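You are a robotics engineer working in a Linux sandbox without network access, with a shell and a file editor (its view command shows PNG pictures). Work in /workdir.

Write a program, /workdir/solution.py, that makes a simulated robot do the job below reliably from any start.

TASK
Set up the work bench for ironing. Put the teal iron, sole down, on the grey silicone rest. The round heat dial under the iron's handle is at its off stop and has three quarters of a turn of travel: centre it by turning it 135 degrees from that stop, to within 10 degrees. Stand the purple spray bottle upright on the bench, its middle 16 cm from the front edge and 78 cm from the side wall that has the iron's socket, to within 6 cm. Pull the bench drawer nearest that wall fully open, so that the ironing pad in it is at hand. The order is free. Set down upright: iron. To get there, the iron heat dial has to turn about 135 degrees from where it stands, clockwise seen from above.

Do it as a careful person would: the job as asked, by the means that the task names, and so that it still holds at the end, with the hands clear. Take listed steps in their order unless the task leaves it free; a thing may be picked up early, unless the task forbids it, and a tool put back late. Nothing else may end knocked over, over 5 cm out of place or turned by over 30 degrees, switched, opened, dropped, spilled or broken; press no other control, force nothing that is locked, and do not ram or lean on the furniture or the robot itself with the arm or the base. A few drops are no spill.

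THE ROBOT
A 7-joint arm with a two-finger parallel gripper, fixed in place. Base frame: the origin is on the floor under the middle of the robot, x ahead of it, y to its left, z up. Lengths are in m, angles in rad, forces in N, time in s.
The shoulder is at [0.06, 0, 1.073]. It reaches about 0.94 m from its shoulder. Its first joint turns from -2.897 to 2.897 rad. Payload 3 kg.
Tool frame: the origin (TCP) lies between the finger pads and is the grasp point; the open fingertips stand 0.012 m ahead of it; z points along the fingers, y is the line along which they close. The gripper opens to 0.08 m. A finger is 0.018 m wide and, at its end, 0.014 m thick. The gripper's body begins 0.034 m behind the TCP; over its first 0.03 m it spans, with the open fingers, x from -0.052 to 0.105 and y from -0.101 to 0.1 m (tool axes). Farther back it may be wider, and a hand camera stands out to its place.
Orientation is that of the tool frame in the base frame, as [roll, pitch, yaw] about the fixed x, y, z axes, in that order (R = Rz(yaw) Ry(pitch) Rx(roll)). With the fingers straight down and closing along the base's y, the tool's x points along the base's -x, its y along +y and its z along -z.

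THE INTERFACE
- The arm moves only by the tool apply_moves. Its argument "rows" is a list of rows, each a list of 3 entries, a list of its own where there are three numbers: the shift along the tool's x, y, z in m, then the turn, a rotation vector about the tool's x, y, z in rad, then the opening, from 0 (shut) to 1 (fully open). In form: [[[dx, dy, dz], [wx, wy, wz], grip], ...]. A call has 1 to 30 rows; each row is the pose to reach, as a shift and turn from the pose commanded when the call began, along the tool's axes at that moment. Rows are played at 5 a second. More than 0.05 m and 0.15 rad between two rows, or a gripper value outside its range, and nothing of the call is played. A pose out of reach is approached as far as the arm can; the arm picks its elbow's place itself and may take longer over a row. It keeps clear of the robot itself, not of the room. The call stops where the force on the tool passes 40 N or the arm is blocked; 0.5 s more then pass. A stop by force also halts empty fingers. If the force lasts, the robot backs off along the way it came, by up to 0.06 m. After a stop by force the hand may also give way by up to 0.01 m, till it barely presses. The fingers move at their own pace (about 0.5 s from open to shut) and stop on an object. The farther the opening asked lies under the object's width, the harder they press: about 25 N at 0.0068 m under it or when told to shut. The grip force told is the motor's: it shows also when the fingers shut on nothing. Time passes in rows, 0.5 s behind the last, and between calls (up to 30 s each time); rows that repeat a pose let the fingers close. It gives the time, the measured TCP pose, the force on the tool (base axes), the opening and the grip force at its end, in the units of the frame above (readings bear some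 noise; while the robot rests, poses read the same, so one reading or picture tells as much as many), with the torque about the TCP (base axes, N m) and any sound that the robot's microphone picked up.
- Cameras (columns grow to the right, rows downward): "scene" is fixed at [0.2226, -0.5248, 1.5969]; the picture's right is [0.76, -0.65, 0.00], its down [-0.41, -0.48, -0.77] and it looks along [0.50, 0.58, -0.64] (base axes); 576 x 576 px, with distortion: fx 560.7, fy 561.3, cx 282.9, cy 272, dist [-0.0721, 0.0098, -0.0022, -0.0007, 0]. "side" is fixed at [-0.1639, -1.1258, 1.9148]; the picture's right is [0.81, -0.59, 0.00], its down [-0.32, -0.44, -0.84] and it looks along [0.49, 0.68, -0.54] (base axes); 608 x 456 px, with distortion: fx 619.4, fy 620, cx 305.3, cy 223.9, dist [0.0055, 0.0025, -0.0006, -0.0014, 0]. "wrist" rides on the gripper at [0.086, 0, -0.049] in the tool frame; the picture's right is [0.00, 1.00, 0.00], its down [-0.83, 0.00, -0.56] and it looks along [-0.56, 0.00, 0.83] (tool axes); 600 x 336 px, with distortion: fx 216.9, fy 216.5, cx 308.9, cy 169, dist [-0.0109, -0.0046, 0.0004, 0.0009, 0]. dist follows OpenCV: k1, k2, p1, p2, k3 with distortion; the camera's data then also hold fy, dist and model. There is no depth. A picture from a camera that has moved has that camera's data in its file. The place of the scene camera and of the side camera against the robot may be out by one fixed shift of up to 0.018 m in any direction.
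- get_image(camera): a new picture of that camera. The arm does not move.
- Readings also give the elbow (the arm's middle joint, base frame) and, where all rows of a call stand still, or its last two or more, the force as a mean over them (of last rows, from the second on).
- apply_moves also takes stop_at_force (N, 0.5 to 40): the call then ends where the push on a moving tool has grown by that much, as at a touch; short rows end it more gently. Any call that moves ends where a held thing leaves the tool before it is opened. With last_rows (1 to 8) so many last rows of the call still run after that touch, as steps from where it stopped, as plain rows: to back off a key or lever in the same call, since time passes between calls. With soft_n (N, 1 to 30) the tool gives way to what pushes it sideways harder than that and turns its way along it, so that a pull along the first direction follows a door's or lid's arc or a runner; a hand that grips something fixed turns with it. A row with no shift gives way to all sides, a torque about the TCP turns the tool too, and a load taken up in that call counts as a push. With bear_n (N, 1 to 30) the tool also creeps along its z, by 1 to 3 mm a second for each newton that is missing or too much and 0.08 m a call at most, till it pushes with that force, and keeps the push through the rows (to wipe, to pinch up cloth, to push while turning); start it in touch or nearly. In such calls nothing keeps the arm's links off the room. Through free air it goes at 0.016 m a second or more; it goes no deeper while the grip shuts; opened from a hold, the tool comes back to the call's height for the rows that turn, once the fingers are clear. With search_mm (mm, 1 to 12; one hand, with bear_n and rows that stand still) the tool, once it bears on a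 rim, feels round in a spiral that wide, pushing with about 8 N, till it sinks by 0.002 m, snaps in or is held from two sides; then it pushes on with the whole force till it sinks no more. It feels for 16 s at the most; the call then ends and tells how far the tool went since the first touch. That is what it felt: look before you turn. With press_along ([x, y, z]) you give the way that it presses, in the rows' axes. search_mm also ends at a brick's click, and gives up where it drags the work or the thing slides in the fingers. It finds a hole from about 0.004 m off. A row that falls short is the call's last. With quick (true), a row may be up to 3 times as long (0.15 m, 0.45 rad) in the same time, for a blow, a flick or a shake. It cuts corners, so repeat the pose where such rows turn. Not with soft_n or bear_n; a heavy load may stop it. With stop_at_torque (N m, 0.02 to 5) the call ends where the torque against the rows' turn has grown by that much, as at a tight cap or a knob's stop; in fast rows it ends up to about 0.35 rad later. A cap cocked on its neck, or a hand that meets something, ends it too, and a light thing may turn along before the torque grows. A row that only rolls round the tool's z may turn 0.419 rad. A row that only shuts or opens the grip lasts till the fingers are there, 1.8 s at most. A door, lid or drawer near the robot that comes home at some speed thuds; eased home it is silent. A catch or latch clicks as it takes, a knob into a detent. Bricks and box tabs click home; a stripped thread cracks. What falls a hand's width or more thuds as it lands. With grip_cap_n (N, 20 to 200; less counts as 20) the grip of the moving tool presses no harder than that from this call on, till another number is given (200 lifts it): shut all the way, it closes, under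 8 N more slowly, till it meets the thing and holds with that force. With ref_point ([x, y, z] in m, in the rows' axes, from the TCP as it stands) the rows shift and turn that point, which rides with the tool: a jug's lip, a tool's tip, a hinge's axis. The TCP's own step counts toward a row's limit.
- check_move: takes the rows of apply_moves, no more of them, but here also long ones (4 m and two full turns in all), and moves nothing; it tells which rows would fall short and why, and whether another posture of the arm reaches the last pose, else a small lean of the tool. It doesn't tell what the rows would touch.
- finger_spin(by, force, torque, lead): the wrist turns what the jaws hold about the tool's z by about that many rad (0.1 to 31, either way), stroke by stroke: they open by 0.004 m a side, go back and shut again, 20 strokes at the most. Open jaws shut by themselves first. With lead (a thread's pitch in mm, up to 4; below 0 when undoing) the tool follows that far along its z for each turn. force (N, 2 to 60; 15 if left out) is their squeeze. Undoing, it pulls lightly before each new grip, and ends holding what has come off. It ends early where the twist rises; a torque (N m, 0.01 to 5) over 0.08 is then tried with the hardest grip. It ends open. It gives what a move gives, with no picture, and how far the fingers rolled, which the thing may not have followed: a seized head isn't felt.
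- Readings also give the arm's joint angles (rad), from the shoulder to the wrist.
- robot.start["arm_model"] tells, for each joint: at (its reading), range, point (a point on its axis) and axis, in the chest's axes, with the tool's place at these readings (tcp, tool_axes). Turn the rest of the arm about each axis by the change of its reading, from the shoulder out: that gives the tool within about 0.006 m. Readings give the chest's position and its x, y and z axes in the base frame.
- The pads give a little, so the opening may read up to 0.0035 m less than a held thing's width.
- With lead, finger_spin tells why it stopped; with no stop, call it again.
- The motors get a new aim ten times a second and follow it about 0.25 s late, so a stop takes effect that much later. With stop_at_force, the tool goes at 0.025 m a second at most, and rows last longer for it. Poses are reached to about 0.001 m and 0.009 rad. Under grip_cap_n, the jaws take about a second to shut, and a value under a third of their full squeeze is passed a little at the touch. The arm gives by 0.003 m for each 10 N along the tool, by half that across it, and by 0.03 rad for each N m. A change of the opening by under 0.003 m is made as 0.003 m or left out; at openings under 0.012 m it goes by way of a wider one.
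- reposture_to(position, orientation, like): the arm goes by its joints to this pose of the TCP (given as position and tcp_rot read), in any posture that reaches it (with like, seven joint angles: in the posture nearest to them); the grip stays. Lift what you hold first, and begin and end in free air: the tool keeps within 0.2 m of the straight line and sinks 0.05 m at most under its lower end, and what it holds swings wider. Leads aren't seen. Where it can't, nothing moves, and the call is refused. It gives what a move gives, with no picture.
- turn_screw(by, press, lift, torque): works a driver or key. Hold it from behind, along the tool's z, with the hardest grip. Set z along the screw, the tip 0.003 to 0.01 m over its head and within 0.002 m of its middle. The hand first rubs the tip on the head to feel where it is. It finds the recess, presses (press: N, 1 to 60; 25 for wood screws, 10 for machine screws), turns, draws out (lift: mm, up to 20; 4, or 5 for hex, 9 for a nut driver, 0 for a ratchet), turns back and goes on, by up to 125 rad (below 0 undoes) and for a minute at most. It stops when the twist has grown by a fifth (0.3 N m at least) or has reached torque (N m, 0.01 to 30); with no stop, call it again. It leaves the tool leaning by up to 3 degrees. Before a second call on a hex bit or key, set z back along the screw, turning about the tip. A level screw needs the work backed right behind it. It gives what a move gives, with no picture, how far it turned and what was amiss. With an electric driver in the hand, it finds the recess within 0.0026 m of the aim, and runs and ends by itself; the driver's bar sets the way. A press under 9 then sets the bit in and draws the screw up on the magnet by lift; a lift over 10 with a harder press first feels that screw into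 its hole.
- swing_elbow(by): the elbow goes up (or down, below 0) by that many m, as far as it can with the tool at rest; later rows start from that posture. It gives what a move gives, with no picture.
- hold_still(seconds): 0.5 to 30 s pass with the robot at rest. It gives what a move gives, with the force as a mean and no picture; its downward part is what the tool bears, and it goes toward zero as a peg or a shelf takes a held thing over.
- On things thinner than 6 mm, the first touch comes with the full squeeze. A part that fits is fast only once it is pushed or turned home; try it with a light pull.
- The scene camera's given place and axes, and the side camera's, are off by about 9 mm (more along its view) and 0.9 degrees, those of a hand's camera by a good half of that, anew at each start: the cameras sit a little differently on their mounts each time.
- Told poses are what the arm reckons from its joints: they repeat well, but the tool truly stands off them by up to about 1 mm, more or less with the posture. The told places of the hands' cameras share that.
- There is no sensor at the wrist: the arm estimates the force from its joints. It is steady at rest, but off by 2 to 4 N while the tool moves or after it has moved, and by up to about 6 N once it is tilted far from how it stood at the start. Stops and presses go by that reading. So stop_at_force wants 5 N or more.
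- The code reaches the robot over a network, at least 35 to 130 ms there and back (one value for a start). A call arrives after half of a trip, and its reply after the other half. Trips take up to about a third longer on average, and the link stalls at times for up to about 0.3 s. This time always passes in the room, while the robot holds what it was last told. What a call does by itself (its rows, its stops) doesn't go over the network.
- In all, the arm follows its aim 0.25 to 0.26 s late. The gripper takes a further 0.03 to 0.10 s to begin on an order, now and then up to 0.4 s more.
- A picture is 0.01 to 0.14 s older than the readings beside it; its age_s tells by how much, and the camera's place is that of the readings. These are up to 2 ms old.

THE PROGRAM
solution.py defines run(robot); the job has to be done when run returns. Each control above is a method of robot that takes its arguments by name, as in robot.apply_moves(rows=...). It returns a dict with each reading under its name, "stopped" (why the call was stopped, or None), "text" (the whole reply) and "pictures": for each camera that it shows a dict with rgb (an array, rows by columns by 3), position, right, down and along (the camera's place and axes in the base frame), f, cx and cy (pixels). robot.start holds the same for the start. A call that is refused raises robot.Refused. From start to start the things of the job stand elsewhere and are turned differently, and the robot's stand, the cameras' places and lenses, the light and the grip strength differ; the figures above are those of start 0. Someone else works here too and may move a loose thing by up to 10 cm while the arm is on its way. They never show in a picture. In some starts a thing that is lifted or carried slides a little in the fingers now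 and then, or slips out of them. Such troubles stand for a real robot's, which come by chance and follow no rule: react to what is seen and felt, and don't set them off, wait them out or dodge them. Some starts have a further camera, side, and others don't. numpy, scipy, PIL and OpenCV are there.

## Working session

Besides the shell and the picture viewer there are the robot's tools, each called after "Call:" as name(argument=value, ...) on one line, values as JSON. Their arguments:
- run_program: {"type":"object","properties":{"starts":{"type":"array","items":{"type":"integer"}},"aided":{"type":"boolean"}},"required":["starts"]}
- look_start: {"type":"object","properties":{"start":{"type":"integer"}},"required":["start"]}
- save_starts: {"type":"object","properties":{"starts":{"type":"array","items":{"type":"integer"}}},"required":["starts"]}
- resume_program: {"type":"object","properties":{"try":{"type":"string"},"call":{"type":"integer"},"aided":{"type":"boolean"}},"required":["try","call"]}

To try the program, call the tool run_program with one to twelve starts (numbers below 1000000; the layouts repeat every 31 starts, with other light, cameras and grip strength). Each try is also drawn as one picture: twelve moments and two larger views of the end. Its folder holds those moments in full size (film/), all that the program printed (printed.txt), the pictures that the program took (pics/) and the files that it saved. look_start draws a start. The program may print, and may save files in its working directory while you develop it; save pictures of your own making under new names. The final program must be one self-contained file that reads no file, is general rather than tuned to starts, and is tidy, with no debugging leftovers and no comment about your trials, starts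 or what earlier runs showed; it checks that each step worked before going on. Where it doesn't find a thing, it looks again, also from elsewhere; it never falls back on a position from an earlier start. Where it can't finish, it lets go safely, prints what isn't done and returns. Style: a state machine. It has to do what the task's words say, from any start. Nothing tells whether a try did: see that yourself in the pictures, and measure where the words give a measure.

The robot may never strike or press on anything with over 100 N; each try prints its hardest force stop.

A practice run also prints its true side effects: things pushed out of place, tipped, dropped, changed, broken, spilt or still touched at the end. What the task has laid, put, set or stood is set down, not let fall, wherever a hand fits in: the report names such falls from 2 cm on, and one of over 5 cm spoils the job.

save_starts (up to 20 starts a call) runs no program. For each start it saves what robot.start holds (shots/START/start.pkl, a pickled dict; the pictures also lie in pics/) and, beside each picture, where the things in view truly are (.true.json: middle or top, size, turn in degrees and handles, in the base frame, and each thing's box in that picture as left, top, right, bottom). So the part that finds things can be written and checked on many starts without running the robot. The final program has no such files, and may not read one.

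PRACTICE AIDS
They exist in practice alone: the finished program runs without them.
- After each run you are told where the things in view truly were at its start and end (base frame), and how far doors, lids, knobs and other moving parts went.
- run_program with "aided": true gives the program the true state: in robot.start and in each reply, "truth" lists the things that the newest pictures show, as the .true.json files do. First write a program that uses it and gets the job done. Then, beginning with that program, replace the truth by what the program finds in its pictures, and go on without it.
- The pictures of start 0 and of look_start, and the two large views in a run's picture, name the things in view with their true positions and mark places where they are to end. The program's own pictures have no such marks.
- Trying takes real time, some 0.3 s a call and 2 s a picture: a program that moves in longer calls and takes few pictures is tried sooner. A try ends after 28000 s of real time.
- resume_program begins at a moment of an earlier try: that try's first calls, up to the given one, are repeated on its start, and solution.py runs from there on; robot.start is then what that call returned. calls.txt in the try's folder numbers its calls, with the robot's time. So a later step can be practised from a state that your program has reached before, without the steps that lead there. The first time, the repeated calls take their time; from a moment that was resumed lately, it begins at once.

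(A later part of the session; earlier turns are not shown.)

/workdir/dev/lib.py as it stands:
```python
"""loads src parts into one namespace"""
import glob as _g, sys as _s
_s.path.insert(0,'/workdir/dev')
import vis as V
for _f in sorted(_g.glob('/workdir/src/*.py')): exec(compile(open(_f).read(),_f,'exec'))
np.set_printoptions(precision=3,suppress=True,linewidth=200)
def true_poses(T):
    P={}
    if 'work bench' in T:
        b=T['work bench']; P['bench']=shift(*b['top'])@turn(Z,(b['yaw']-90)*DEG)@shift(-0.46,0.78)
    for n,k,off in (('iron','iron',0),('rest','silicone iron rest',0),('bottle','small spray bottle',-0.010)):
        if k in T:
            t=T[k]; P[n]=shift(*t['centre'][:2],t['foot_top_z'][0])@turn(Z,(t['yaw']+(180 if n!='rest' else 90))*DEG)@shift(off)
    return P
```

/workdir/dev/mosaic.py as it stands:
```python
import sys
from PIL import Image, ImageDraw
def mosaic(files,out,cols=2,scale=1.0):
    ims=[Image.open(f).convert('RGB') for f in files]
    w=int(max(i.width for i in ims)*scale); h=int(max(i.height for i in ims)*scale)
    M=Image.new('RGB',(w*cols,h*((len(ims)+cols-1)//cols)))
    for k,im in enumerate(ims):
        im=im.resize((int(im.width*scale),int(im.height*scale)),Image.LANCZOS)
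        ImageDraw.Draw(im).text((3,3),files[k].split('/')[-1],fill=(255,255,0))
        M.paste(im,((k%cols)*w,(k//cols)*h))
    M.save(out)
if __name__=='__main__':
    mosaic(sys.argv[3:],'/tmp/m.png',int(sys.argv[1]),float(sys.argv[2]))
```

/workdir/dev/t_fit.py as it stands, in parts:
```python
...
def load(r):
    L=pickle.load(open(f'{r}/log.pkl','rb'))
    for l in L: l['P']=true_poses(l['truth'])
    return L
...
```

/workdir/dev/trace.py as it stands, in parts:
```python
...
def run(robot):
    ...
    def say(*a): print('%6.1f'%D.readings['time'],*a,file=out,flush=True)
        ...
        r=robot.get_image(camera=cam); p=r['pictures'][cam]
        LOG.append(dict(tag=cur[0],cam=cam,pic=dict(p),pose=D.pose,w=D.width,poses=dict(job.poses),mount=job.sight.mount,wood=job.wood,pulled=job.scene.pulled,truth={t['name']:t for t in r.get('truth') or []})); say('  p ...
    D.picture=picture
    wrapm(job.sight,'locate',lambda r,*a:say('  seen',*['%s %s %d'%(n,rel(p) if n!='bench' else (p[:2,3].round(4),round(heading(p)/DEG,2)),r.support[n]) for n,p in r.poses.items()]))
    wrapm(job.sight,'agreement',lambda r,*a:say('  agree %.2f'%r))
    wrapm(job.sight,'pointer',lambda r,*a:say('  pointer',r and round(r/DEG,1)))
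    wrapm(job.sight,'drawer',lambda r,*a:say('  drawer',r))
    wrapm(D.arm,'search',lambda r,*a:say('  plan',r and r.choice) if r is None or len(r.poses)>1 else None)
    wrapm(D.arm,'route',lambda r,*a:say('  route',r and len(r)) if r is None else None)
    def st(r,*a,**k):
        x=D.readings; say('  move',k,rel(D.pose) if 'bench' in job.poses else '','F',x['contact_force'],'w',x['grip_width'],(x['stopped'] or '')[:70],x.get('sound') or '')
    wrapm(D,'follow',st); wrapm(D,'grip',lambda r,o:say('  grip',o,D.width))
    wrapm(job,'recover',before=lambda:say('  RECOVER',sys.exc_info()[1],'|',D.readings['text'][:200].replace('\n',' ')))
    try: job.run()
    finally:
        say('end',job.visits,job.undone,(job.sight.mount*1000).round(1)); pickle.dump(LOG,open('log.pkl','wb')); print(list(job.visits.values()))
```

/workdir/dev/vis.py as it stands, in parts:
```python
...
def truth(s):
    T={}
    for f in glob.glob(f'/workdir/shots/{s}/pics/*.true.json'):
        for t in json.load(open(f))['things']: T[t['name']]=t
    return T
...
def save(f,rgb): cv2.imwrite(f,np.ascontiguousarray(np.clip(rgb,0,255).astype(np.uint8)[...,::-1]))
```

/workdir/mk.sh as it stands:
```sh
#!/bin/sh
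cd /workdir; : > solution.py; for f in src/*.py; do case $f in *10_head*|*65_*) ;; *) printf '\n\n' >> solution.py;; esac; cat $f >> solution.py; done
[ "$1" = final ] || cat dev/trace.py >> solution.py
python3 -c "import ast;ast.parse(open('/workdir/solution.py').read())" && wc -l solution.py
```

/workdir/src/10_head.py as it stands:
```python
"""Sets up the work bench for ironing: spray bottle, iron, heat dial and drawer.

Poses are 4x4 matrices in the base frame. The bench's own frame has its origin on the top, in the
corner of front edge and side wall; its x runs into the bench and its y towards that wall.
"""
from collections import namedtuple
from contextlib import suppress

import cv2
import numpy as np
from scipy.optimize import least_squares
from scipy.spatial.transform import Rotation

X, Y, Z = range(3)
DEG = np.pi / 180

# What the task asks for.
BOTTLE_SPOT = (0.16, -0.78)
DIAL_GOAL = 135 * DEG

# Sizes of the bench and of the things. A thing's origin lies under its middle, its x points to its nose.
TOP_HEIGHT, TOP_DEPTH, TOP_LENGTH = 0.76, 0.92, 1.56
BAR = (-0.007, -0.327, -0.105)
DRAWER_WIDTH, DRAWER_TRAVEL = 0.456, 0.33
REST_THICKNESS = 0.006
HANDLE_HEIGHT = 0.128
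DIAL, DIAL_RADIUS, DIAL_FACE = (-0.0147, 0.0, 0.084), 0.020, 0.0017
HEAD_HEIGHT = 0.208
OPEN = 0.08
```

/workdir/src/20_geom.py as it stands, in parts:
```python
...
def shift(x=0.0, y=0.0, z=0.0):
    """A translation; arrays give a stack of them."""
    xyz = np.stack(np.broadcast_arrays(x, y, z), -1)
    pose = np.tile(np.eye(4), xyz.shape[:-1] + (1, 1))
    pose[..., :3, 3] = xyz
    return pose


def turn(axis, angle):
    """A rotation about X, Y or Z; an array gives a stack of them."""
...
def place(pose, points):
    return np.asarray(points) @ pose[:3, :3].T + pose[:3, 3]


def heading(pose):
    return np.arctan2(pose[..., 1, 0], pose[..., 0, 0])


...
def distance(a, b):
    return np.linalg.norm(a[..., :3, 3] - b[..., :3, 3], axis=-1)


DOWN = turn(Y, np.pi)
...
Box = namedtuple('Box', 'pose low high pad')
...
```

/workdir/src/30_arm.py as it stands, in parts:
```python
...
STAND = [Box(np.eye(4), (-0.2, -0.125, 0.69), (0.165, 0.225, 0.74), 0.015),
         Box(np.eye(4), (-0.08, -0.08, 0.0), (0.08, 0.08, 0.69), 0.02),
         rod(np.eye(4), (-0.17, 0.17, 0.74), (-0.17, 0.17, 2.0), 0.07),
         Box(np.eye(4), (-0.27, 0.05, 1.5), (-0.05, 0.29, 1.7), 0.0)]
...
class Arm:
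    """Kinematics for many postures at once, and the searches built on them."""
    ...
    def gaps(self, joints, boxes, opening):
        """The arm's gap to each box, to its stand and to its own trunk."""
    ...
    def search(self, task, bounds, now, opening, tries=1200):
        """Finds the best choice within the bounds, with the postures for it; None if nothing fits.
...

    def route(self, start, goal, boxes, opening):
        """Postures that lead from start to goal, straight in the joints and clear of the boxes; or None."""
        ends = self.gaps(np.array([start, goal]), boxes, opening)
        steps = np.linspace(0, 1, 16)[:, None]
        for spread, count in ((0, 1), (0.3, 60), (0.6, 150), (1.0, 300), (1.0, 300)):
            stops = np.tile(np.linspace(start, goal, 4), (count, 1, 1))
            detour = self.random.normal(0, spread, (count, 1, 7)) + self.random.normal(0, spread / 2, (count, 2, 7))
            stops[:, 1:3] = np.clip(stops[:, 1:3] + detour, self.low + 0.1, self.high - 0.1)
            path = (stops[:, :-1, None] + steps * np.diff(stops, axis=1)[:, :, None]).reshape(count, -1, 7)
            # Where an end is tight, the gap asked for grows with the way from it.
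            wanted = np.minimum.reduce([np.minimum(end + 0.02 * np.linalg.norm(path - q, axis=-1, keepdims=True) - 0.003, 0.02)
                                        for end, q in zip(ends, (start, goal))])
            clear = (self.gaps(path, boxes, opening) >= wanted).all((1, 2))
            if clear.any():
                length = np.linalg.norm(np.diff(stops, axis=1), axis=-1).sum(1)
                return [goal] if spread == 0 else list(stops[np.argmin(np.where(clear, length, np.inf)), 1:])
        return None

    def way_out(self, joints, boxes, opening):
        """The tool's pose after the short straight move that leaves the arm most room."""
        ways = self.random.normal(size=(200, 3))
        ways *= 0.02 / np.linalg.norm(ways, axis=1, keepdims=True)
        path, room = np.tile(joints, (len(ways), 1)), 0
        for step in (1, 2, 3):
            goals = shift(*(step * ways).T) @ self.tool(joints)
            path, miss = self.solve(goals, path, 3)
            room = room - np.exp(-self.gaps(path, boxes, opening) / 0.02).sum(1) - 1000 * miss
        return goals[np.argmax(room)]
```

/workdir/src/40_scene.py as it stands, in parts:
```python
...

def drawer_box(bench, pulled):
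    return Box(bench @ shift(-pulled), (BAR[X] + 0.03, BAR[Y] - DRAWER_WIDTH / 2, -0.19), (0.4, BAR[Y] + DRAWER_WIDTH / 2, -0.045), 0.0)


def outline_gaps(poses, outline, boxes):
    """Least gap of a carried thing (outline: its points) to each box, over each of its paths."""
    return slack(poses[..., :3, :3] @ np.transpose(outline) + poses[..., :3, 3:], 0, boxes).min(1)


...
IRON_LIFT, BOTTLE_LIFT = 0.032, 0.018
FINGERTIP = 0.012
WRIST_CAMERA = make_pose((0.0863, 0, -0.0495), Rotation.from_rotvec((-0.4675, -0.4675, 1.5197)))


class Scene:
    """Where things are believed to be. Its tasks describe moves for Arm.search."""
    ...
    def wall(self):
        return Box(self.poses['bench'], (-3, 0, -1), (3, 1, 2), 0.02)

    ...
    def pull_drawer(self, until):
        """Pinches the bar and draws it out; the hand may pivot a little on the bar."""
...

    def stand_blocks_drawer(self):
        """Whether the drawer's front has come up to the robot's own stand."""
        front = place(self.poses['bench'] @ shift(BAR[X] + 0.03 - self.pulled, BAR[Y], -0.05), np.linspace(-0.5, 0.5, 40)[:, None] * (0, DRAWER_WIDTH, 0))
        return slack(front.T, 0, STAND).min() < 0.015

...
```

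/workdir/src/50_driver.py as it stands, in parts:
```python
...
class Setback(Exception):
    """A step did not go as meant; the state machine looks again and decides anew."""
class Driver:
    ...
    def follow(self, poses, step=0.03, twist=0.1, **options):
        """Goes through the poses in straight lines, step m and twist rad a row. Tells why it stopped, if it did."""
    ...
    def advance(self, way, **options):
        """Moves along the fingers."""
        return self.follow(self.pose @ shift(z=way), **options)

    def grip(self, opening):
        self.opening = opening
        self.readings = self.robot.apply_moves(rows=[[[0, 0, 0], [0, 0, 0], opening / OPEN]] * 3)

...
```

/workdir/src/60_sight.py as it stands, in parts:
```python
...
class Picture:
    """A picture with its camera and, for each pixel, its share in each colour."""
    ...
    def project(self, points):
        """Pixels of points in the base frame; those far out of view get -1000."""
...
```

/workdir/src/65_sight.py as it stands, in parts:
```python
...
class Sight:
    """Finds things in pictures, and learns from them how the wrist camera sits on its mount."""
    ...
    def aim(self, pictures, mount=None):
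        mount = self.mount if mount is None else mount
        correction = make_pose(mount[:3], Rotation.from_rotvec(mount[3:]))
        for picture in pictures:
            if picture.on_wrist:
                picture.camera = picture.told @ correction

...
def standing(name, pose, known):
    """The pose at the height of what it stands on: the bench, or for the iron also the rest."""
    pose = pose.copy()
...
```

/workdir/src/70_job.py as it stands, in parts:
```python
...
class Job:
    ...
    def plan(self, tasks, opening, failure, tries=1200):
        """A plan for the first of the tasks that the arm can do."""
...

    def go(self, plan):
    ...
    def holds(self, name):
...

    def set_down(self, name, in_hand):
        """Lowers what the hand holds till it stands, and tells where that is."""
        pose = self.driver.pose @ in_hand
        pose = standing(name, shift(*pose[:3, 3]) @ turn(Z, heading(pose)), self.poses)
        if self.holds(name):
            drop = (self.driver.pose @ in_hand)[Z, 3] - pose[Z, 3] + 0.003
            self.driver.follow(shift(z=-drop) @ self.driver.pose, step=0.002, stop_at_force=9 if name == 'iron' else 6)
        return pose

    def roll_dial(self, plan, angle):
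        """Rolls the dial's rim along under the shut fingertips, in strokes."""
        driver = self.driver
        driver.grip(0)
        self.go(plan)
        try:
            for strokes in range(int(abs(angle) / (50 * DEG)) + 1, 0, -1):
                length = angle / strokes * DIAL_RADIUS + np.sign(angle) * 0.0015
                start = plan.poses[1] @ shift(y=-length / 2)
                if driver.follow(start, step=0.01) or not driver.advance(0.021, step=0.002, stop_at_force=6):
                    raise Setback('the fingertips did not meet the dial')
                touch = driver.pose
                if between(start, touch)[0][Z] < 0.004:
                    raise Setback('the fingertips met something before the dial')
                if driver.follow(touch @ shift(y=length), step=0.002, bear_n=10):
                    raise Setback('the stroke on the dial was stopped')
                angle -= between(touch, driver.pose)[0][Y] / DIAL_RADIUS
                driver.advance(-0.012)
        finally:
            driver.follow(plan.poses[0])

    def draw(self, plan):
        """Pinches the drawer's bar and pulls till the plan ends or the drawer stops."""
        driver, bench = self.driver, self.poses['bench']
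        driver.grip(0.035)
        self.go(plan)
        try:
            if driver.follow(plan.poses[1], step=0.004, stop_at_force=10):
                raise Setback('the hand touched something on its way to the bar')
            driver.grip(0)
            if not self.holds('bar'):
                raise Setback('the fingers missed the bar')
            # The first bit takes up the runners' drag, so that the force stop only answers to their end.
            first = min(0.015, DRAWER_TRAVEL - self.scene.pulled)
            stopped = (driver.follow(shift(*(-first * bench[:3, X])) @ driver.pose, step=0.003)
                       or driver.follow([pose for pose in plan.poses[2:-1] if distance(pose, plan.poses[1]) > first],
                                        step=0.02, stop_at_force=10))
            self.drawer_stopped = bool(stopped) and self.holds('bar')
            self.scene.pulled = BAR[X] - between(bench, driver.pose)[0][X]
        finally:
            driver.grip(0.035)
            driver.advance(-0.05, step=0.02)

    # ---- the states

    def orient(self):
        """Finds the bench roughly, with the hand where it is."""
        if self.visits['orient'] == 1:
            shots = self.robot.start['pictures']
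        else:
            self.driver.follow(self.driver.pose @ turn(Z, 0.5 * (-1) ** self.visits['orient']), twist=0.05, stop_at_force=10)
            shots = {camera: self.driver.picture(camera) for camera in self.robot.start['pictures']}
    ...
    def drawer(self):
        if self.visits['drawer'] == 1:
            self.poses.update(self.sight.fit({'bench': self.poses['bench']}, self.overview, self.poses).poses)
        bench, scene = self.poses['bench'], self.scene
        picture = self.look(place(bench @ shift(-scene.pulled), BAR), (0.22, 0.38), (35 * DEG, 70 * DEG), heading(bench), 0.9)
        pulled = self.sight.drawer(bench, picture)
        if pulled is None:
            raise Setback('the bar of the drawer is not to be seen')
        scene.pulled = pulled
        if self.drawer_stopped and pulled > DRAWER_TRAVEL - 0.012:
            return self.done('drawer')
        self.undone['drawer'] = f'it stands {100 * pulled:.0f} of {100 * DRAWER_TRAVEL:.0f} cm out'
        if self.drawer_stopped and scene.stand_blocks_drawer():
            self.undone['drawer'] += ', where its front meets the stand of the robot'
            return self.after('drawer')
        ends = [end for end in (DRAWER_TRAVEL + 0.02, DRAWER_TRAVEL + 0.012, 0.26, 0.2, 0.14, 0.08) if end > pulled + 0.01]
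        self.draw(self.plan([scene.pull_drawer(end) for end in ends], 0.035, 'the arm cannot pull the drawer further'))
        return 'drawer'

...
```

```bash
cd /workdir/runs; grep -v agree 011_start69/out.txt | cut -c1-210 | head -110; echo; grep -B6 -A6 RECOVER 011_start65/out.txt | cut -c1-330
```

```text
   0.0 == orient 1
   0.0 == survey 1
   5.1   pic 1
   6.8   pic 2
   6.8   seen bench (array([0.621, 0.459]), np.float64(0.07)) 161
   6.8   seen iron (0.264 -0.129 0.000 111.4) 97 bottle (0.209 -0.541 0.000 -135.8) 103 rest (0.286 -0.407 0.000 -0.2) 91
   6.8 == bottle 1
  12.6   pic 3
  16.9   pic 4
  16.9   seen iron (0.253 -0.131 0.000 111.3) 6 bottle (0.200 -0.541 0.000 -136.0) 77 rest (0.276 -0.409 0.000 -0.1) 113
  16.9   plan [ 1.968 -0.033 -0.102 -0.23 ]
  29.5   pic 5
  31.3   grip 0.07 0.0699
  34.7   move {'step': 0.005, 'stop_at_force': 8} (0.200 -0.540 0.208 -135.7) F [-0.1, -0.7, 0.5] w 0.0699  
  36.3   grip 0 0.0241
  38.2   move {'step': 0.008} (0.200 -0.540 0.225 -135.6) F [-0.6, 0.3, -2.6] w 0.0239  
  44.4   move {'step': 0.012, 'twist': 0.06} (0.160 -0.780 0.228 -149.0) F [1.3, 0.2, -4.4] w 0.0237  
  45.7   move {'step': 0.002, 'stop_at_force': 6} (0.160 -0.780 0.228 -149.0) F [1.2, 0.2, -5.3] w 0.0237 stopped in row 3: the force on the tool changed by as much as was aske 
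  47.7   grip 0.07 0.0697
  49.1   move {'step': 0.02} (0.153 -0.783 0.297 -149.0) F [1.3, 0.0, -1.8] w 0.0697  
  49.1 == bottle 2
  54.9   grip 0.08 0.0798
  54.9   pic 6
  58.5   pic 7
  58.5   seen iron (0.255 -0.135 0.000 110.0) 11 bottle (0.163 -0.784 0.000 -148.8) 94 rest (0.278 -0.408 0.000 -0.0) 65
  58.5 == iron 1
  67.0   pic 8
  71.3   pic 9
  71.3   seen iron (0.256 -0.128 0.000 110.9) 39 bottle (0.161 -0.788 0.000 -154.6) 21 rest (0.277 -0.410 0.000 -0.1) 192
  80.2   pic 10
  84.7   pic 11
  84.7   seen iron (0.257 -0.130 0.000 111.8) 101 rest (0.275 -0.411 0.000 1.2) 39
  84.7   plan [-1.086  0.749 -0.55  -0.162 -0.031  0.143]
  97.0   pic 12
  98.4   grip 0.07 0.0697
 101.8   move {'step': 0.005, 'stop_at_force': 8} (0.267 -0.159 0.128 -63.4) F [-0.7, 0.9, -0.3] w 0.0697  
 103.4   grip 0 0.0294
 105.8   move {'step': 0.008} (0.268 -0.159 0.160 -63.3) F [0.7, 0.1, -12.9] w 0.0294  
 107.3   move {'step': 0.012, 'twist': 0.06} (0.270 -0.201 0.162 -66.4) F [0.4, 1.3, 0.6] w 0.0 stopped in row 5: the held thing left the tool; the commanded pose is  
 109.7   grip 0.07 0.0697
 111.1   move {'step': 0.02} (0.239 -0.224 0.220 -66.4) F [0.8, -0.1, 1.6] w 0.0697  
 111.1   RECOVER the iron slipped or caught on the way | time: 111.1 position: [0.86, 0.2351, 0.9796] tcp_rot: [-2.586, 0.141, -1.157] contact_force: [0.8, -0.1, 1.6] ft_torque: [-0.16, 0.3, 0.07] grip_width: 0
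 111.1 == iron 2
 117.8   grip 0.08 0.0798
 117.8   pic 13
 121.1   pic 14
 121.1   seen iron (0.260 -0.156 0.000 107.2) 56 bottle (0.162 -0.786 0.000 -151.5) 15 rest (0.277 -0.410 0.000 -0.4) 178
 128.0   pic 15
 131.6   pic 16
 131.6   seen iron (0.261 -0.157 0.000 107.3) 99 rest (0.279 -0.412 0.000 -0.3) 54
 131.6   plan [-0.341  1.435 -0.496  0.276 -0.008  0.416]
 144.1   pic 17
 146.5   grip 0.07 0.0697
 150.1   move {'step': 0.005, 'stop_at_force': 8} (0.263 -0.165 0.128 99.5) F [0.0, 0.1, -0.5] w 0.0697  
 151.8   grip 0 0.0294
 153.4   move {'step': 0.008} (0.264 -0.165 0.160 99.5) F [2.0, -0.2, -12.6] w 0.0294  
 161.6   move {'step': 0.012, 'twist': 0.06} (0.285 -0.410 0.166 171.6) F [1.9, 0.4, -12.9] w 0.0294  
 166.2   move {'step': 0.002, 'stop_at_force': 9} (0.285 -0.410 0.136 171.8) F [0.2, 0.0, -9.6] w 0.0294 stopped in row 19: the force on the tool changed by as much as was ask 
 167.6   grip 0.07 0.0693
 169.1   move {'step': 0.02} (0.265 -0.441 0.196 171.8) F [0.1, 1.2, -1.3] w 0.0693  
 169.1 == iron 3
 172.8   grip 0.08 0.08
 172.8   pic 18
 176.1   pic 19
 176.1   seen iron (0.274 -0.410 0.006 179.0) 128 bottle (0.162 -0.785 0.000 -154.0) 26 rest (0.277 -0.410 0.000 -0.3) 94
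 176.1 == dial 1
 176.1   plan [ 0.833  0.763 -0.22   0.185]
 181.1   pic 20
 181.1   seen iron (0.275 -0.410 0.006 179.1) 112 rest (0.279 -0.410 0.000 -0.5) 50
 181.1   pointer 0.1
 185.4   grip 0 0.0
 195.8   move {'step': 0.01} (0.284 -0.448 0.108 -103.5) F [0.5, 0.9, 0.3] w 0.0  
 198.3   move {'step': 0.002, 'stop_at_force': 6} (0.289 -0.440 0.100 -103.7) F [1.4, 0.3, 1.8] w 0.0 stopped in row 10: the force on the tool changed by as much as was ask 
 200.7   move {'step': 0.002, 'bear_n': 10} (0.277 -0.434 0.099 -103.5) F [0.6, -6.6, 11.6] w 0.0  
 201.5   move {} (0.272 -0.436 0.099 -103.7) F [1.2, 0.0, 0.0] w 0.0  
 202.7   move {'step': 0.01} (0.285 -0.450 0.108 -103.1) F [1.4, 0.8, -0.5] w 0.0  
 205.2   move {'step': 0.002, 'stop_at_force': 6} (0.290 -0.440 0.099 -103.1) F [1.4, 0.4, 2.6] w 0.0 stopped in row 10: the force on the tool changed by as much as was ask 
 207.8   move {'step': 0.002, 'bear_n': 10} (0.277 -0.435 0.098 -103.0) F [-0.6, -5.8, 11.9] w 0.0  
 208.8   move {} (0.271 -0.436 0.099 -103.1) F [1.3, 0.4, 0.0] w 0.0  
 210.0   move {'step': 0.01} (0.286 -0.449 0.108 -103.7) F [0.2, 1.0, -0.2] w 0.0  
 212.7   move {'step': 0.002, 'stop_at_force': 6} (0.292 -0.441 0.099 -103.7) F [-0.3, -0.3, 2.3] w 0.0 stopped in row 11: the force on the tool changed by as much as was ask 
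 215.5   move {'step': 0.002, 'bear_n': 10} (0.275 -0.433 0.098 -103.6) F [-0.3, -4.4, 10.4] w 0.0  
 216.6   move {} (0.270 -0.436 0.099 -103.7) F [0.9, 2.6, -1.2] w 0.0  
 217.9   move {} (0.257 -0.483 0.145 -103.7) F [2.1, 0.9, -0.4] w 0.0  
 217.9 == dial 2
 217.9   plan [ 0.221  0.751 -0.228  0.183]
 222.1   grip 0.08 0.0798
 222.1   pic 21
 222.1   seen iron (0.276 -0.410 0.006 179.1) 117 rest (0.281 -0.410 0.000 -0.8) 22
 222.1   pointer 130.7
 222.1 == drawer 1
 234.7   pic 22
 234.7   drawer -0.001999999999999974
 234.7   plan None
 234.7   plan None
 234.7   plan [ 0.38   0.145 -0.562  0.231 -0.211  0.002]
 237.7   grip 0.035 0.0351
 247.5   move {'step': 0.004, 'stop_at_force': 10} (-0.005 -0.325 -0.105 -121.7) F [-0.6, 0.2, -0.2] w 0.0351  
 248.9   grip 0 0.0099
 250.5   move {'step': 0.003} (-0.016 -0.325 -0.105 -121.7) F [9.8, 1.0, -0.9] w 0.0099  
 261.1   move {'step': 0.02, 'stop_at_force': 10} (-0.267 -0.324 -0.104 -129.7) F [8.2, 0.2, -0.8] w 0.0099  
 263.0   grip 0.035 0.0349
 264.2   move {'step': 0.02} (-0.304 -0.290 -0.090 -131.9) F [-0.7, 1.0, -0.1] w 0.0349  
 264.2 == drawer 2
 284.0   grip 0.08 0.08
 284.0   pic 23
 284.0   drawer 0.2550000000000002
 284.0   plan None
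 284.0   plan None
 284.0   RECOVER the arm cannot pull the drawer further | time: 284.0 position: [0.3323, -0.0382, 0.7832] tcp_rot: [2.513, -0.949, 2.257] contact_force: [1.2, -0.1, 0.7] mean force: [1.18, -0.15, 0.75] ft_torqu

  51.0   pic 7
  51.0   seen iron (0.282 -0.087 0.000 174.3) 18 bottle (0.162 -0.779 0.000 -82.5) 109 rest (0.293 -0.366 0.000 41.8) 33
  51.0 == iron 1
  57.3   pic 8
  60.9   pic 9
  60.9   seen iron (0.280 -0.088 0.000 174.5) 71 rest (0.292 -0.366 0.000 42.0) 166
  71.5   RECOVER the arm did not get to its posture | time: 71.5 position: [0.5472, 0.2348, 1.7421] tcp_rot: [-1.79, 0.726, -1.712] contact_force: [-0.5, 0.2, -0.6] ft_torque: [0.12, 0.1, 0.34] grip_width: 0.0797 grasp_force: 0.0 joint angles: [0.201, 0.
  71.5 == iron 2
  75.4   pic 10
  79.3   pic 11
  79.3   seen iron (0.281 -0.088 0.000 174.5) 77 rest (0.291 -0.366 0.000 42.0) 159
  90.6   pic 12
  96.1   pic 13
```

View /workdir/runs/011_start69/film.png

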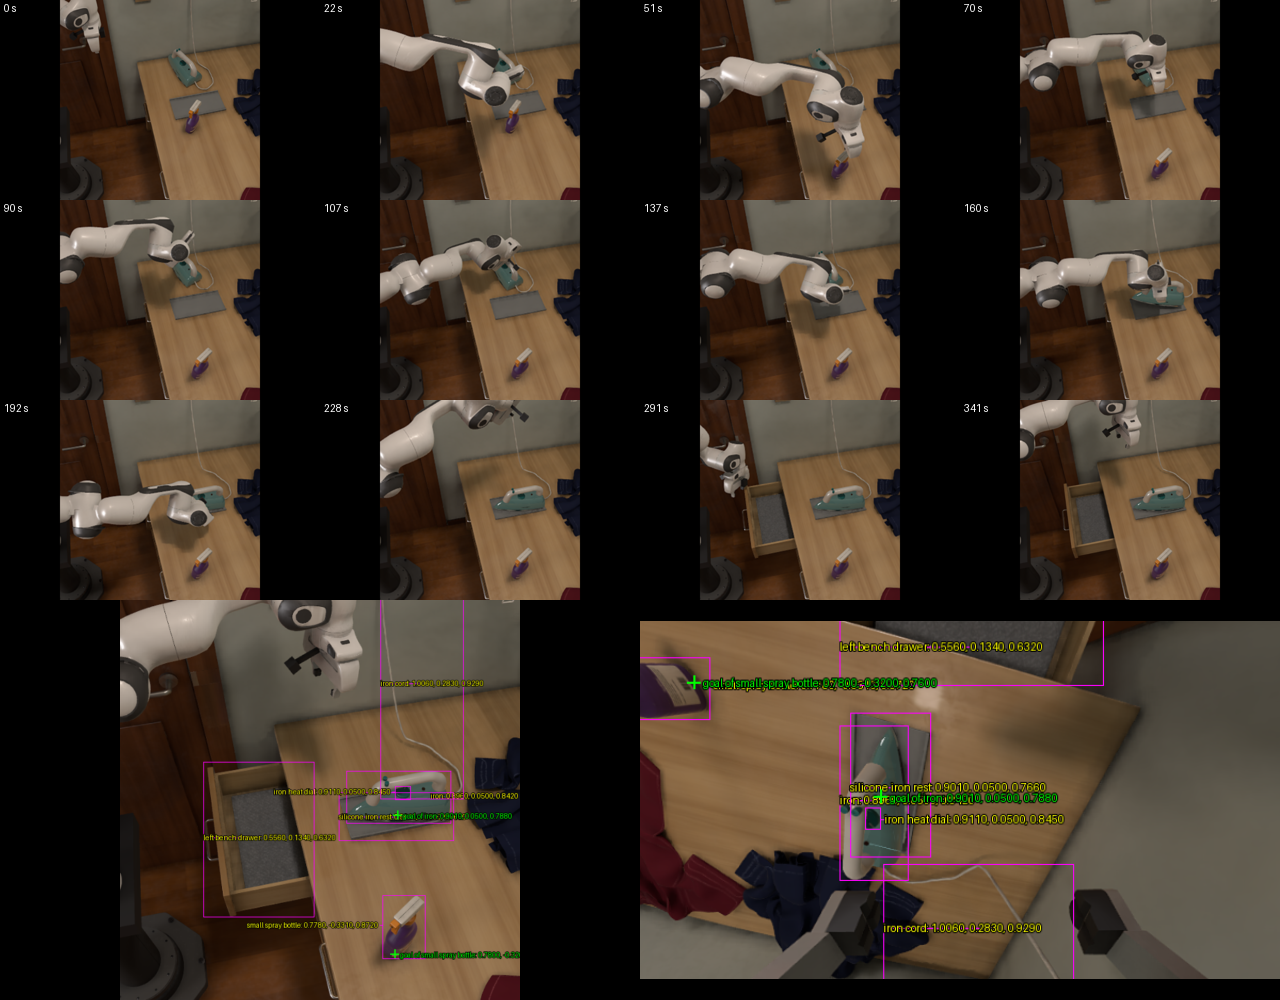

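```bash
cd /workdir/dev; python3 - <<'E'
from t_fit import *
import os
L=load('../runs/010_start9'); print(L[-1]['truth']['left bench drawer']); print([k for k in L[-1]['truth']])
M=pickle.load(open('model.pkl','rb'))[1]; F=[]
for r,t,i in (('010_start4','final',1),('010_start9','drawer',1),('010_start21','drawer',1),('009_start6','final',1)):
    L=load('../runs/'+r); l=[l for l in L if l['tag']==t][i]; p=Picture(l['pic'],l['pose']); S=Sight(); S.mount=M['../runs/'+r]; S.aim([p])
    B=l['P']['bench']@shift(-l['truth']['left bench drawer']['now'],BAR[Y]); k=3
    im=cv2.resize((p.rgb/p.rgb.max())**0.6*255,None,fx=k,fy=k,interpolation=cv2.INTER_CUBIC).clip(0,255).astype(np.uint8)
    def poly(P,c): cv2.polylines(im,[np.int32((p.project(place(B,P))+.5)*k*16-8)],True,c,1,cv2.LINE_AA,4)
    poly([(0.023,-.228,-.045),(0.023,.228,-.045),(0.041,.228,-.045),(0.041,-.228,-.045)],(255,0,0))
    poly([(0.023,-.228,-.045),(0.023,.228,-.045),(0.023,.228,-.2),(0.023,-.228,-.2)],(0,255,0))
    c=(p.project(place(B,[(0.05,0,-.08)]))[0]*k).astype(int); x=np.clip(c[0]-700,0,400); y=np.clip(c[1]-200,0,600)
    f=f'/tmp/o{len(F)}.png'; V.save(f,im[y:y+400,x:x+1400]); F.append(f)
os.system('python3 mosaic.py 1 0.9 '+' '.join(F))
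E
```

```text
{'name': 'left bench drawer', 'centre': [0.328, 0.433, 0.632], 'handles': [[0.128, 0.433, 0.655]], 'moves': 'slides', 'axis': [-1.0, 0.0, 0.0], 'now': 0.1847, 'shut_open': [0.0, 0.33]}
['iron', 'silicone iron rest', 'iron heat dial', 'small spray bottle', 'work bench', 'left bench drawer', 'small spray bottle trigger', 'bench light switch rocker', 'iron cord', 'iron plug', 'navy overshirt', 'door handle', 'box lid', 'storage box']
```

View /tmp/m.png

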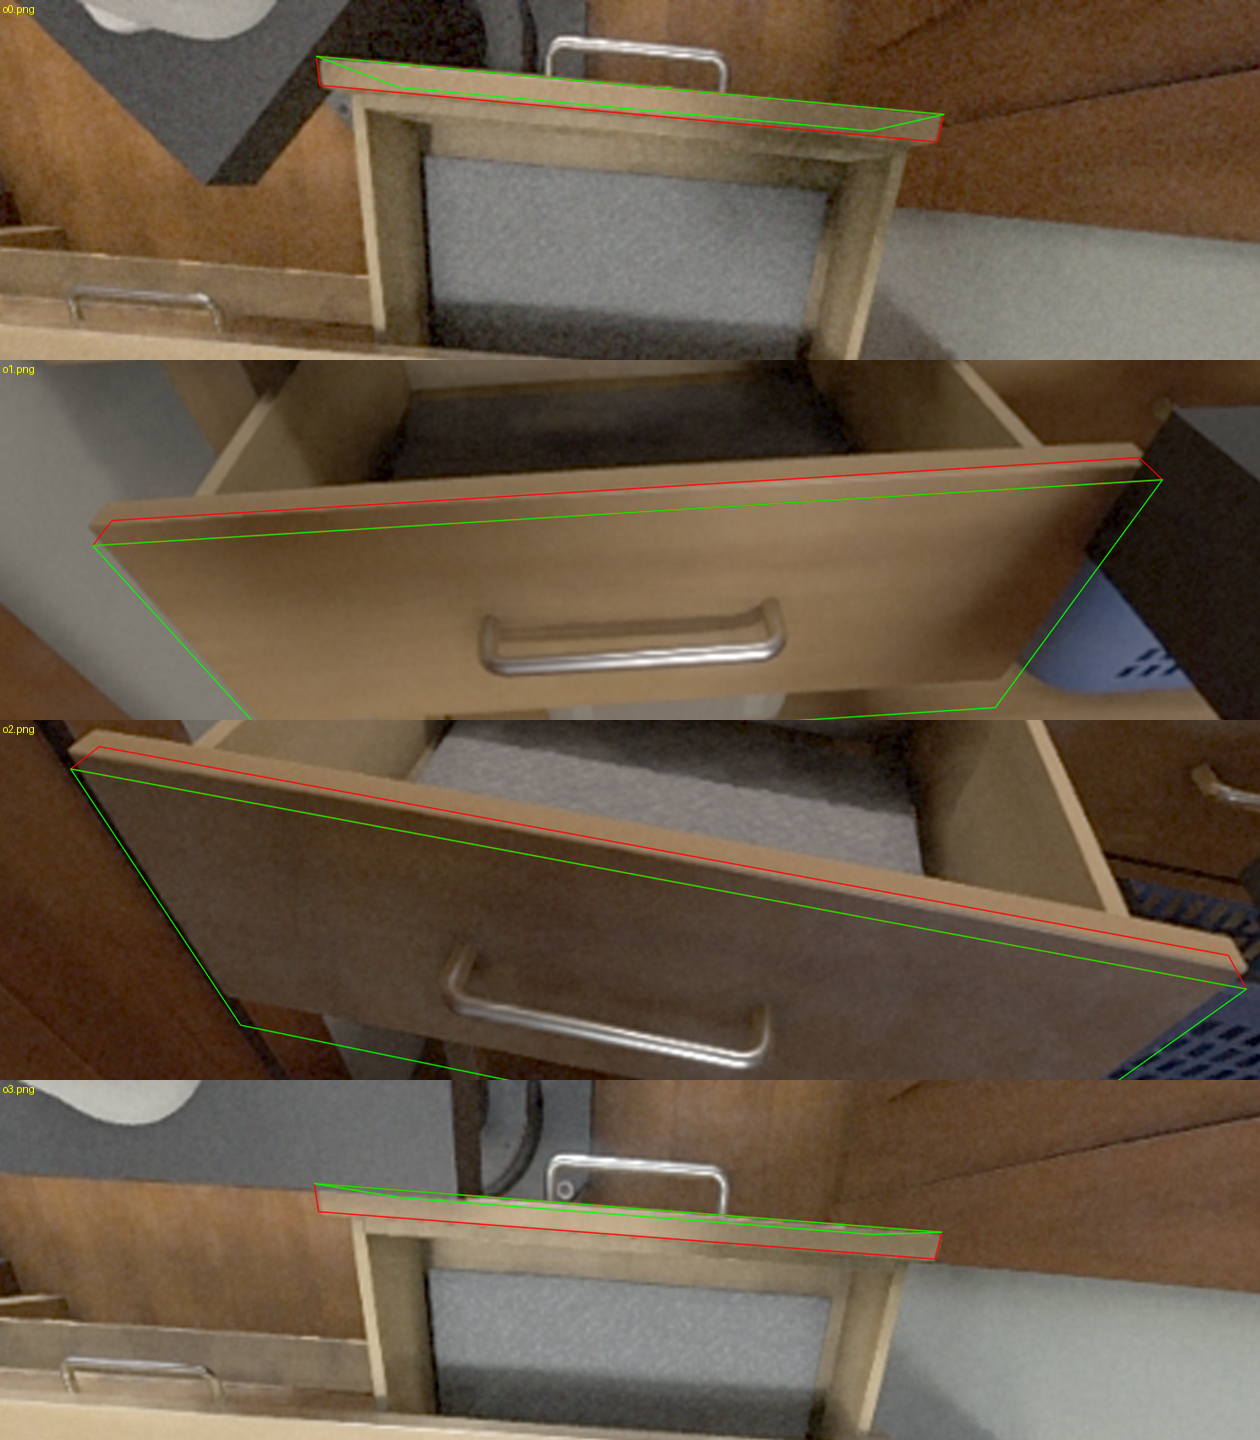

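```bash
cd /workdir && python3 - <<'E'
p='src/10_head.py'; s=open(p).read()
s=s.replace("DRAWER_WIDTH, DRAWER_TRAVEL = 0.456, 0.33","DRAWER_FACE, DRAWER_TOP, DRAWER_WIDTH, DRAWER_TRAVEL = 0.023, -0.036, 0.456, 0.33")
open(p,'w').write(s)
p='src/40_scene.py'; s=open(p).read()
a=s.index("def drawer_box"); b=s.index("def outline_gaps")
s=s[:a]+'''def drawer_box(bench, pulled, depth=0.4, top=DRAWER_TOP):
    return Box(bench @ shift(DRAWER_FACE - pulled, BAR[Y]), (0, -DRAWER_WIDTH / 2, -0.18), (depth, DRAWER_WIDTH / 2, top), 0.0)


'''+s[b:]
s=s.replace("shift(BAR[X] + 0.03 - self.pulled, BAR[Y], -0.05)","shift(DRAWER_FACE - self.pulled, BAR[Y], DRAWER_TOP)")
s=s.replace("FINGERTIP = 0.012\n","FINGERTIP = 0.012\nHOOK_DEPTH, HOOK_GAP = DRAWER_FACE + 0.028, 0.026\n")
s=s.replace('''    def stand_blocks_drawer(self):''','''    def hook_drawer(self):
        """Shut fingertips reach in behind the front of the half-open drawer and draw it out from there."""
        bench = self.poses['bench']
        pulled = np.linspace(self.pulled - HOOK_GAP, DRAWER_TRAVEL + 0.02, 9)[np.r_[0, 0:9, 8]]
        height = DRAWER_TOP - 0.022 + 0.05 * np.r_[1, np.zeros(9), 1]
        boxes = self.boxes('drawer') + [drawer_box(bench, pulled, depth=0), drawer_box(bench, pulled, top=DRAWER_TOP - 0.04)]

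        def task(yaw, roll, pitch, off_middle):
            tool = (bench @ shift(HOOK_DEPTH - pulled, BAR[Y] + off_middle, height)
                    @ turn(X, roll) @ turn(Y, pitch) @ turn(Z, yaw) @ DOWN @ shift(z=-FINGERTIP))
            return tool, boxes, np.zeros((len(yaw), 0)), 5 * roll ** 2 + 5 * pitch ** 2 + 60 * off_middle ** 2 + np.sin(yaw) ** 2
        return task, [(-4, 4), (-0.3, 0.3), (-0.3, 0.3), (-0.12, 0.12)]

    def stand_blocks_drawer(self):''')
open(p,'w').write(s)

p='src/30_arm.py'; s=open(p).read()
a=s.index("    def route("); b=s.index("    def way_out(")
s=s[:a]+'''    def route(self, start, goal, boxes, opening):
        """Postures that lead from start to goal, straight in the joints and clear of the boxes; or None."""
        ends = self.gaps(np.array([start, goal]), boxes, opening)
        straight = np.linspace(start, goal, 4)

        def shortest(detours):
            stops = np.tile(straight, (len(detours), 1, 1))
            stops[:, 1:3] = np.clip(stops[:, 1:3] + detours, self.low + 0.03, self.high - 0.03)
            path = (stops[:, :-1, None] + np.linspace(0, 1, 16)[:, None] * np.diff(stops, axis=1)[:, :, None]).reshape(len(stops), -1, 7)
            # Where an end is tight, the gap asked for grows with the way from it.
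            wanted = np.minimum.reduce([np.minimum(end + 0.02 * np.linalg.norm(path - q, axis=-1, keepdims=True) - 0.003, 0.02)
                                        for end, q in zip(ends, (start, goal))])
            stops = stops[(self.gaps(path, boxes, opening) >= wanted).all((1, 2))]
            return min(stops, key=lambda way: np.linalg.norm(np.diff(way, axis=0), axis=1).sum(), default=None)

        if shortest(np.zeros((1, 2, 7))) is not None:
            return [goal]
        for spread in (0.3, 0.6, 0.6, 1.0, 1.0):
            best = shortest(self.random.normal(0, spread, (200, 1, 7)) + self.random.normal(0, spread / 2, (200, 2, 7)))
            if best is not None:
                for _ in range(3):
                    shrink = np.r_[np.ones((1, 2, 7)), self.random.uniform(0.2, 1.15, (60, 2, 7))]
                    best = shortest((best - straight)[1:3] * shrink)
                return list(best[1:])
        return None

'''+s[b:]
open(p,'w').write(s)

p='src/70_job.py'; s=open(p).read()
a=s.index("    def set_down("); b=s.index("    def roll_dial(")
s=s[:a]+'''    def set_down(self, name, in_hand):
        """Lowers what the hand holds till it stands, and tells where that is."""
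        driver = self.driver
        held = driver.pose @ in_hand
        pose = standing(name, shift(*held[:3, 3]) @ turn(Z, heading(held)), self.poses)
        goal = shift(z=pose[Z, 3] - held[Z, 3] - 0.003) @ driver.pose
        # An early touch is believed once it is felt again at the same height: the thing has slid down in the fingers.
        for tries in range(4):
            before = driver.pose
            if not self.holds(name) or distance(before, goal) < 0.006 or not driver.follow(goal, step=0.002, stop_at_force=9):
                break
            if tries and distance(before, driver.pose) < 0.002:
                break
        return pose

'''+s[b:]
a=s.index("    def draw("); b=s.index("    # ---- the states")
s=s[:a]+'''    def pull(self, plan, take_up):
        """Draws the drawer out till the plan ends or it stops. The first bit takes up play and the runners' drag."""
        driver = self.driver
        start = driver.pose
        self.drawer_stopped = bool(
            driver.follow(shift(*(-take_up * self.poses['bench'][:3, X])) @ start, step=0.003, stop_at_force=30)
            or driver.follow([pose for pose in plan.poses[2:-1] if distance(pose, start) > take_up], step=0.02, stop_at_force=10))
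        self.scene.pulled += distance(start, driver.pose)

    def pull_by_bar(self, plan):
        driver = self.driver
        driver.grip(0.035)
        self.go(plan)
        try:
            if driver.follow(plan.poses[1], step=0.004, stop_at_force=10):
                raise Setback('the hand touched something on its way to the bar')
            driver.grip(0)
            if not self.holds('bar'):
                raise Setback('the fingers missed the bar')
            self.pull(plan, 0.015)
            self.drawer_stopped &= self.holds('bar')
        finally:
            driver.grip(0.035)
            driver.advance(-0.05, step=0.02)

    def pull_by_front(self, plan):
        driver = self.driver
        driver.grip(0)
        self.go(plan)
        try:
            if driver.follow(plan.poses[1], step=0.004, stop_at_force=8):
                raise Setback('the fingers touched something on their way into the drawer')
            self.scene.pulled -= HOOK_GAP
            self.pull(plan, HOOK_GAP + 0.01)
            driver.follow(shift(*(0.012 * self.poses['bench'][:3, X])) @ driver.pose)
        finally:
            driver.follow(shift(z=0.06) @ driver.pose, step=0.02)

'''+s[b:]
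s=s.replace('''        ends = [end for end in (DRAWER_TRAVEL + 0.02, DRAWER_TRAVEL + 0.012, 0.26, 0.2, 0.14, 0.08) if end > pulled + 0.01]
        self.draw(self.plan([scene.pull_drawer(end) for end in ends], 0.035, 'the arm cannot pull the drawer further'))
''','''        if pulled > 0.15 and self.visits['drawer'] % 3:
            self.pull_by_front(self.plan([scene.hook_drawer()] * 2, 0, 'the fingers cannot reach into the drawer'))
        else:
            ends = [end for end in (DRAWER_TRAVEL + 0.02, 0.22, 0.17, 0.1) if end > pulled + 0.02]
            self.pull_by_bar(self.plan([scene.pull_drawer(end) for end in ends], 0.035, 'the arm cannot pull the bar further'))
''')
open(p,'w').write(s)
p='dev/trace.py'; s=open(p).read()
s=s.replace("""say('  route',r and len(r)) if r is None else None)""","""say('  route',r and len(r),'direct %.1f'%np.linalg.norm(a[1]-a[0]),r and 'len %.1f'%np.linalg.norm(np.diff([a[0]]+r,axis=0),axis=1).sum(),a[0],a[1]) if r is None or len(r)>1 else None)""")
open(p,'w').write(s)
E
./mk.sh; cd dev; cat feas.py; cat > feas2.py <<'E'
from lib import *
import time
seen=set()
for s in range(31):
    st=V.start(s); A=Arm(st); S=Scene(); S.poses.update(true_poses(V.truth(s))); B=S.poses['bench']; key=tuple(B[:2,3].round(2))
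    if key in seen: continue
    seen.add(key); S.poses['iron']=S.poses['rest']; q=np.array(st['joint angles']); out=[]
    for end in (0.35,0.22,0.17,0.1):
        p=A.search(*S.pull_drawer(end),q,0.035); out.append('%.2f:%s'%(end,'-' if p is None else '%.3f'%A.gaps(p.joints,STAND+[S.wall()],0.035).min()))
    S.pulled=0.22; p=A.search(*S.hook_drawer(),q,0)
    blk=[x for x in np.arange(0,0.34,0.005) if (setattr(S,'pulled',x) or S.stand_blocks_drawer())]
    print(s,key,round(heading(B)/DEG),out,'hook',p and (p.choice,A.gaps(p.joints,[S.wall()],0).min().round(3)),'blocked from',blk[:1])
E
python3 feas2.py
```

```text
1233 solution.py
from lib import *
import time,sys
for s in (map(int,sys.argv[1:]) if len(sys.argv)>1 else range(31)):
    st=V.start(s); A=Arm(st); S=Scene(); S.poses=true_poses(V.truth(s)); now=np.array(st['joint angles']); t=time.time()
    def show(n,p,op):
        if p is None: print('  ',n,'NONE'); return
        m=np.minimum(p.joints-A.low,A.high-p.joints).min(0)
        print('  ',n,p.choice.round(2),'margin %.2f j%d'%(m.min(),m.argmin()+1),'q',p.joints[1].round(1),p.joints[-2].round(1))
    print(s)
    p=A.search(*S.carry_bottle(),now,0.07); show('bot',p,0.07); S.poses['bottle']=S.poses['bench']@shift(*BOTTLE_SPOT)
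    p=A.search(*S.carry_iron(True),now,0.07); show('iron',p,0.07)
    if p is None: p=A.search(*S.carry_iron(False),now,0.07); show('iron2',p,0.07)
    S.poses['iron']=S.poses['rest']@shift(z=0.006)
    p=A.search(*S.stroke_dial(),now,0.0); show('dial',p,0)
    p=A.search(*S.pull_drawer(0.34),now,0.035); show('drawer',p,0)
    print('   t %.1f'%(time.time()-t))
0 (np.float64(0.62), np.float64(0.46)) 0 ['0.35:-', '0.22:0.019', '0.17:0.022', '0.10:0.019'] hook (array([-0.002, -0.074,  0.158,  0.063]), np.float32(0.045)) blocked from []
1 (np.float64(0.42), np.float64(0.66)) 0 ['0.35:0.031', '0.22:0.028', '0.17:0.029', '0.10:0.025'] hook (array([ 0.006, -0.083,  0.113,  0.057]), np.float32(0.056)) blocked from [np.float64(0.25)]
2 (np.float64(0.52), np.float64(0.66)) 0 ['0.35:0.032', '0.22:0.032', '0.17:0.029', '0.10:0.026'] hook (array([-0.004, -0.077,  0.083,  0.037]), np.float32(0.055)) blocked from []
3 (np.float64(0.47), np.float64(0.61)) 0 ['0.35:0.025', '0.22:0.024', '0.17:0.024', '0.10:0.028'] hook (array([-0.005, -0.143,  0.084,  0.081]), np.float32(0.039)) blocked from [np.float64(0.3)]
4 (np.float64(0.69), np.float64(0.24)) -45 ['0.35:0.026', '0.22:0.029', '0.17:0.029', '0.10:0.024'] hook (array([-3.151,  0.006, -0.034,  0.076]), np.float32(0.04)) blocked from [np.float64(0.17500000000000002)]
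5 (np.float64(0.83), np.float64(0.24)) -45 ['0.35:0.034', '0.22:0.062', '0.17:0.052', '0.10:0.070'] hook (array([-0.003, -0.035,  0.077,  0.013]), np.float32(0.128)) blocked from []
6 (np.float64(0.32), np.float64(0.66)) 0 ['0.35:0.030', '0.22:0.029', '0.17:0.031', '0.10:0.033'] hook (array([-3.151, -0.053,  0.016,  0.045]), np.float32(0.042)) blocked from [np.float64(0.15)]
9 (np.float64(0.32), np.float64(0.76)) 0 ['0.35:0.027', '0.22:0.055', '0.17:0.067', '0.10:0.075'] hook (array([-0.025, -0.013,  0.048,  0.001]), np.float32(0.063)) blocked from [np.float64(0.15)]
11 (np.float64(0.76), np.float64(0.17)) -45 ['0.35:0.029', '0.22:0.028', '0.17:0.027', '0.10:0.037'] hook (array([-3.172, -0.048, -0.021,  0.072]), np.float32(0.105)) blocked from [np.float64(0.275)]
12 (np.float64(0.76), np.float64(0.24)) -45 ['0.35:0.028', '0.22:0.028', '0.17:0.033', '0.10:0.032'] hook (array([ 3.148, -0.047, -0.024,  0.031]), np.float32(0.082)) blocked from [np.float64(0.275)]
13 (np.float64(0.83), np.float64(0.31)) -45 ['0.35:0.081', '0.22:0.080', '0.17:0.074', '0.10:0.092'] hook (array([0.024, 0.022, 0.03 , 0.001]), np.float32(0.131)) blocked from []
14 (np.float64(0.69), np.float64(0.31)) -45 ['0.35:0.025', '0.22:0.028', '0.17:0.030', '0.10:0.033'] hook (array([ 3.143, -0.017, -0.031,  0.034]), np.float32(0.028)) blocked from [np.float64(0.17500000000000002)]
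16 (np.float64(0.69), np.float64(0.03)) -45 ['0.35:-', '0.22:0.010', '0.17:0.024', '0.10:0.027'] hook (array([ 3.053, -0.192, -0.004,  0.118]), np.float32(0.055)) blocked from [np.float64(0.26)]
17 (np.float64(0.8), np.float64(0.06)) -45 ['0.35:0.025', '0.22:0.026', '0.17:0.028', '0.10:0.067'] hook (array([ 0.007, -0.066,  0.154,  0.062]), np.float32(0.084)) blocked from [np.float64(0.325)]
18 (np.float64(0.42), np.float64(0.76)) 0 ['0.35:0.030', '0.22:0.030', '0.17:0.032', '0.10:0.083'] hook (array([-0.016,  0.003,  0.029,  0.   ]), np.float32(0.091)) blocked from [np.float64(0.25)]
19 (np.float64(0.8), np.float64(0.13)) -45 ['0.35:0.027', '0.22:0.031', '0.17:0.030', '0.10:0.056'] hook (array([-0.054, -0.059,  0.153,  0.049]), np.float32(0.085)) blocked from [np.float64(0.325)]
21 (np.float64(0.32), np.float64(0.86)) 0 ['0.35:0.028', '0.22:0.037', '0.17:0.074', '0.10:0.104'] hook (array([-0.013,  0.008,  0.059,  0.007]), np.float32(0.065)) blocked from []
24 (np.float64(0.57), np.float64(0.51)) 0 ['0.35:-', '0.22:0.013', '0.17:0.021', '0.10:0.027'] hook (array([-0.018, -0.102,  0.189,  0.07 ]), np.float32(0.029)) blocked from []
25 (np.float64(0.83), np.float64(0.38)) -45 ['0.35:0.118', '0.22:0.106', '0.17:0.117', '0.10:0.130'] hook (array([ 0.035, -0.028,  0.088, -0.002]), np.float32(0.15)) blocked from []
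27 (np.float64(0.83), np.float64(0.1)) -45 ['0.35:0.028', '0.22:0.028', '0.17:0.034', '0.10:0.082'] hook (array([-0.015, -0.081,  0.045,  0.019]), np.float32(0.085)) blocked from []
28 (np.float64(0.76), np.float64(-0.04)) -45 ['0.35:0.006', '0.22:0.027', '0.17:0.028', '0.10:0.034'] hook (array([-0.04 ,  0.064, -0.097,  0.057]), np.float32(0.083)) blocked from []
30 (np.float64(0.37), np.float64(0.71)) 0 ['0.35:0.035', '0.22:0.042', '0.17:0.048', '0.10:0.051'] hook (array([-0.01 , -0.041,  0.1  ,  0.032]), np.float32(0.077)) blocked from [np.float64(0.2)]
```

```bash
cd /workdir && sed -i 's/STAND).min() < 0.015/STAND).min() < 0.005/' src/40_scene.py && ./mk.sh
```

```text
1233 solution.py
```

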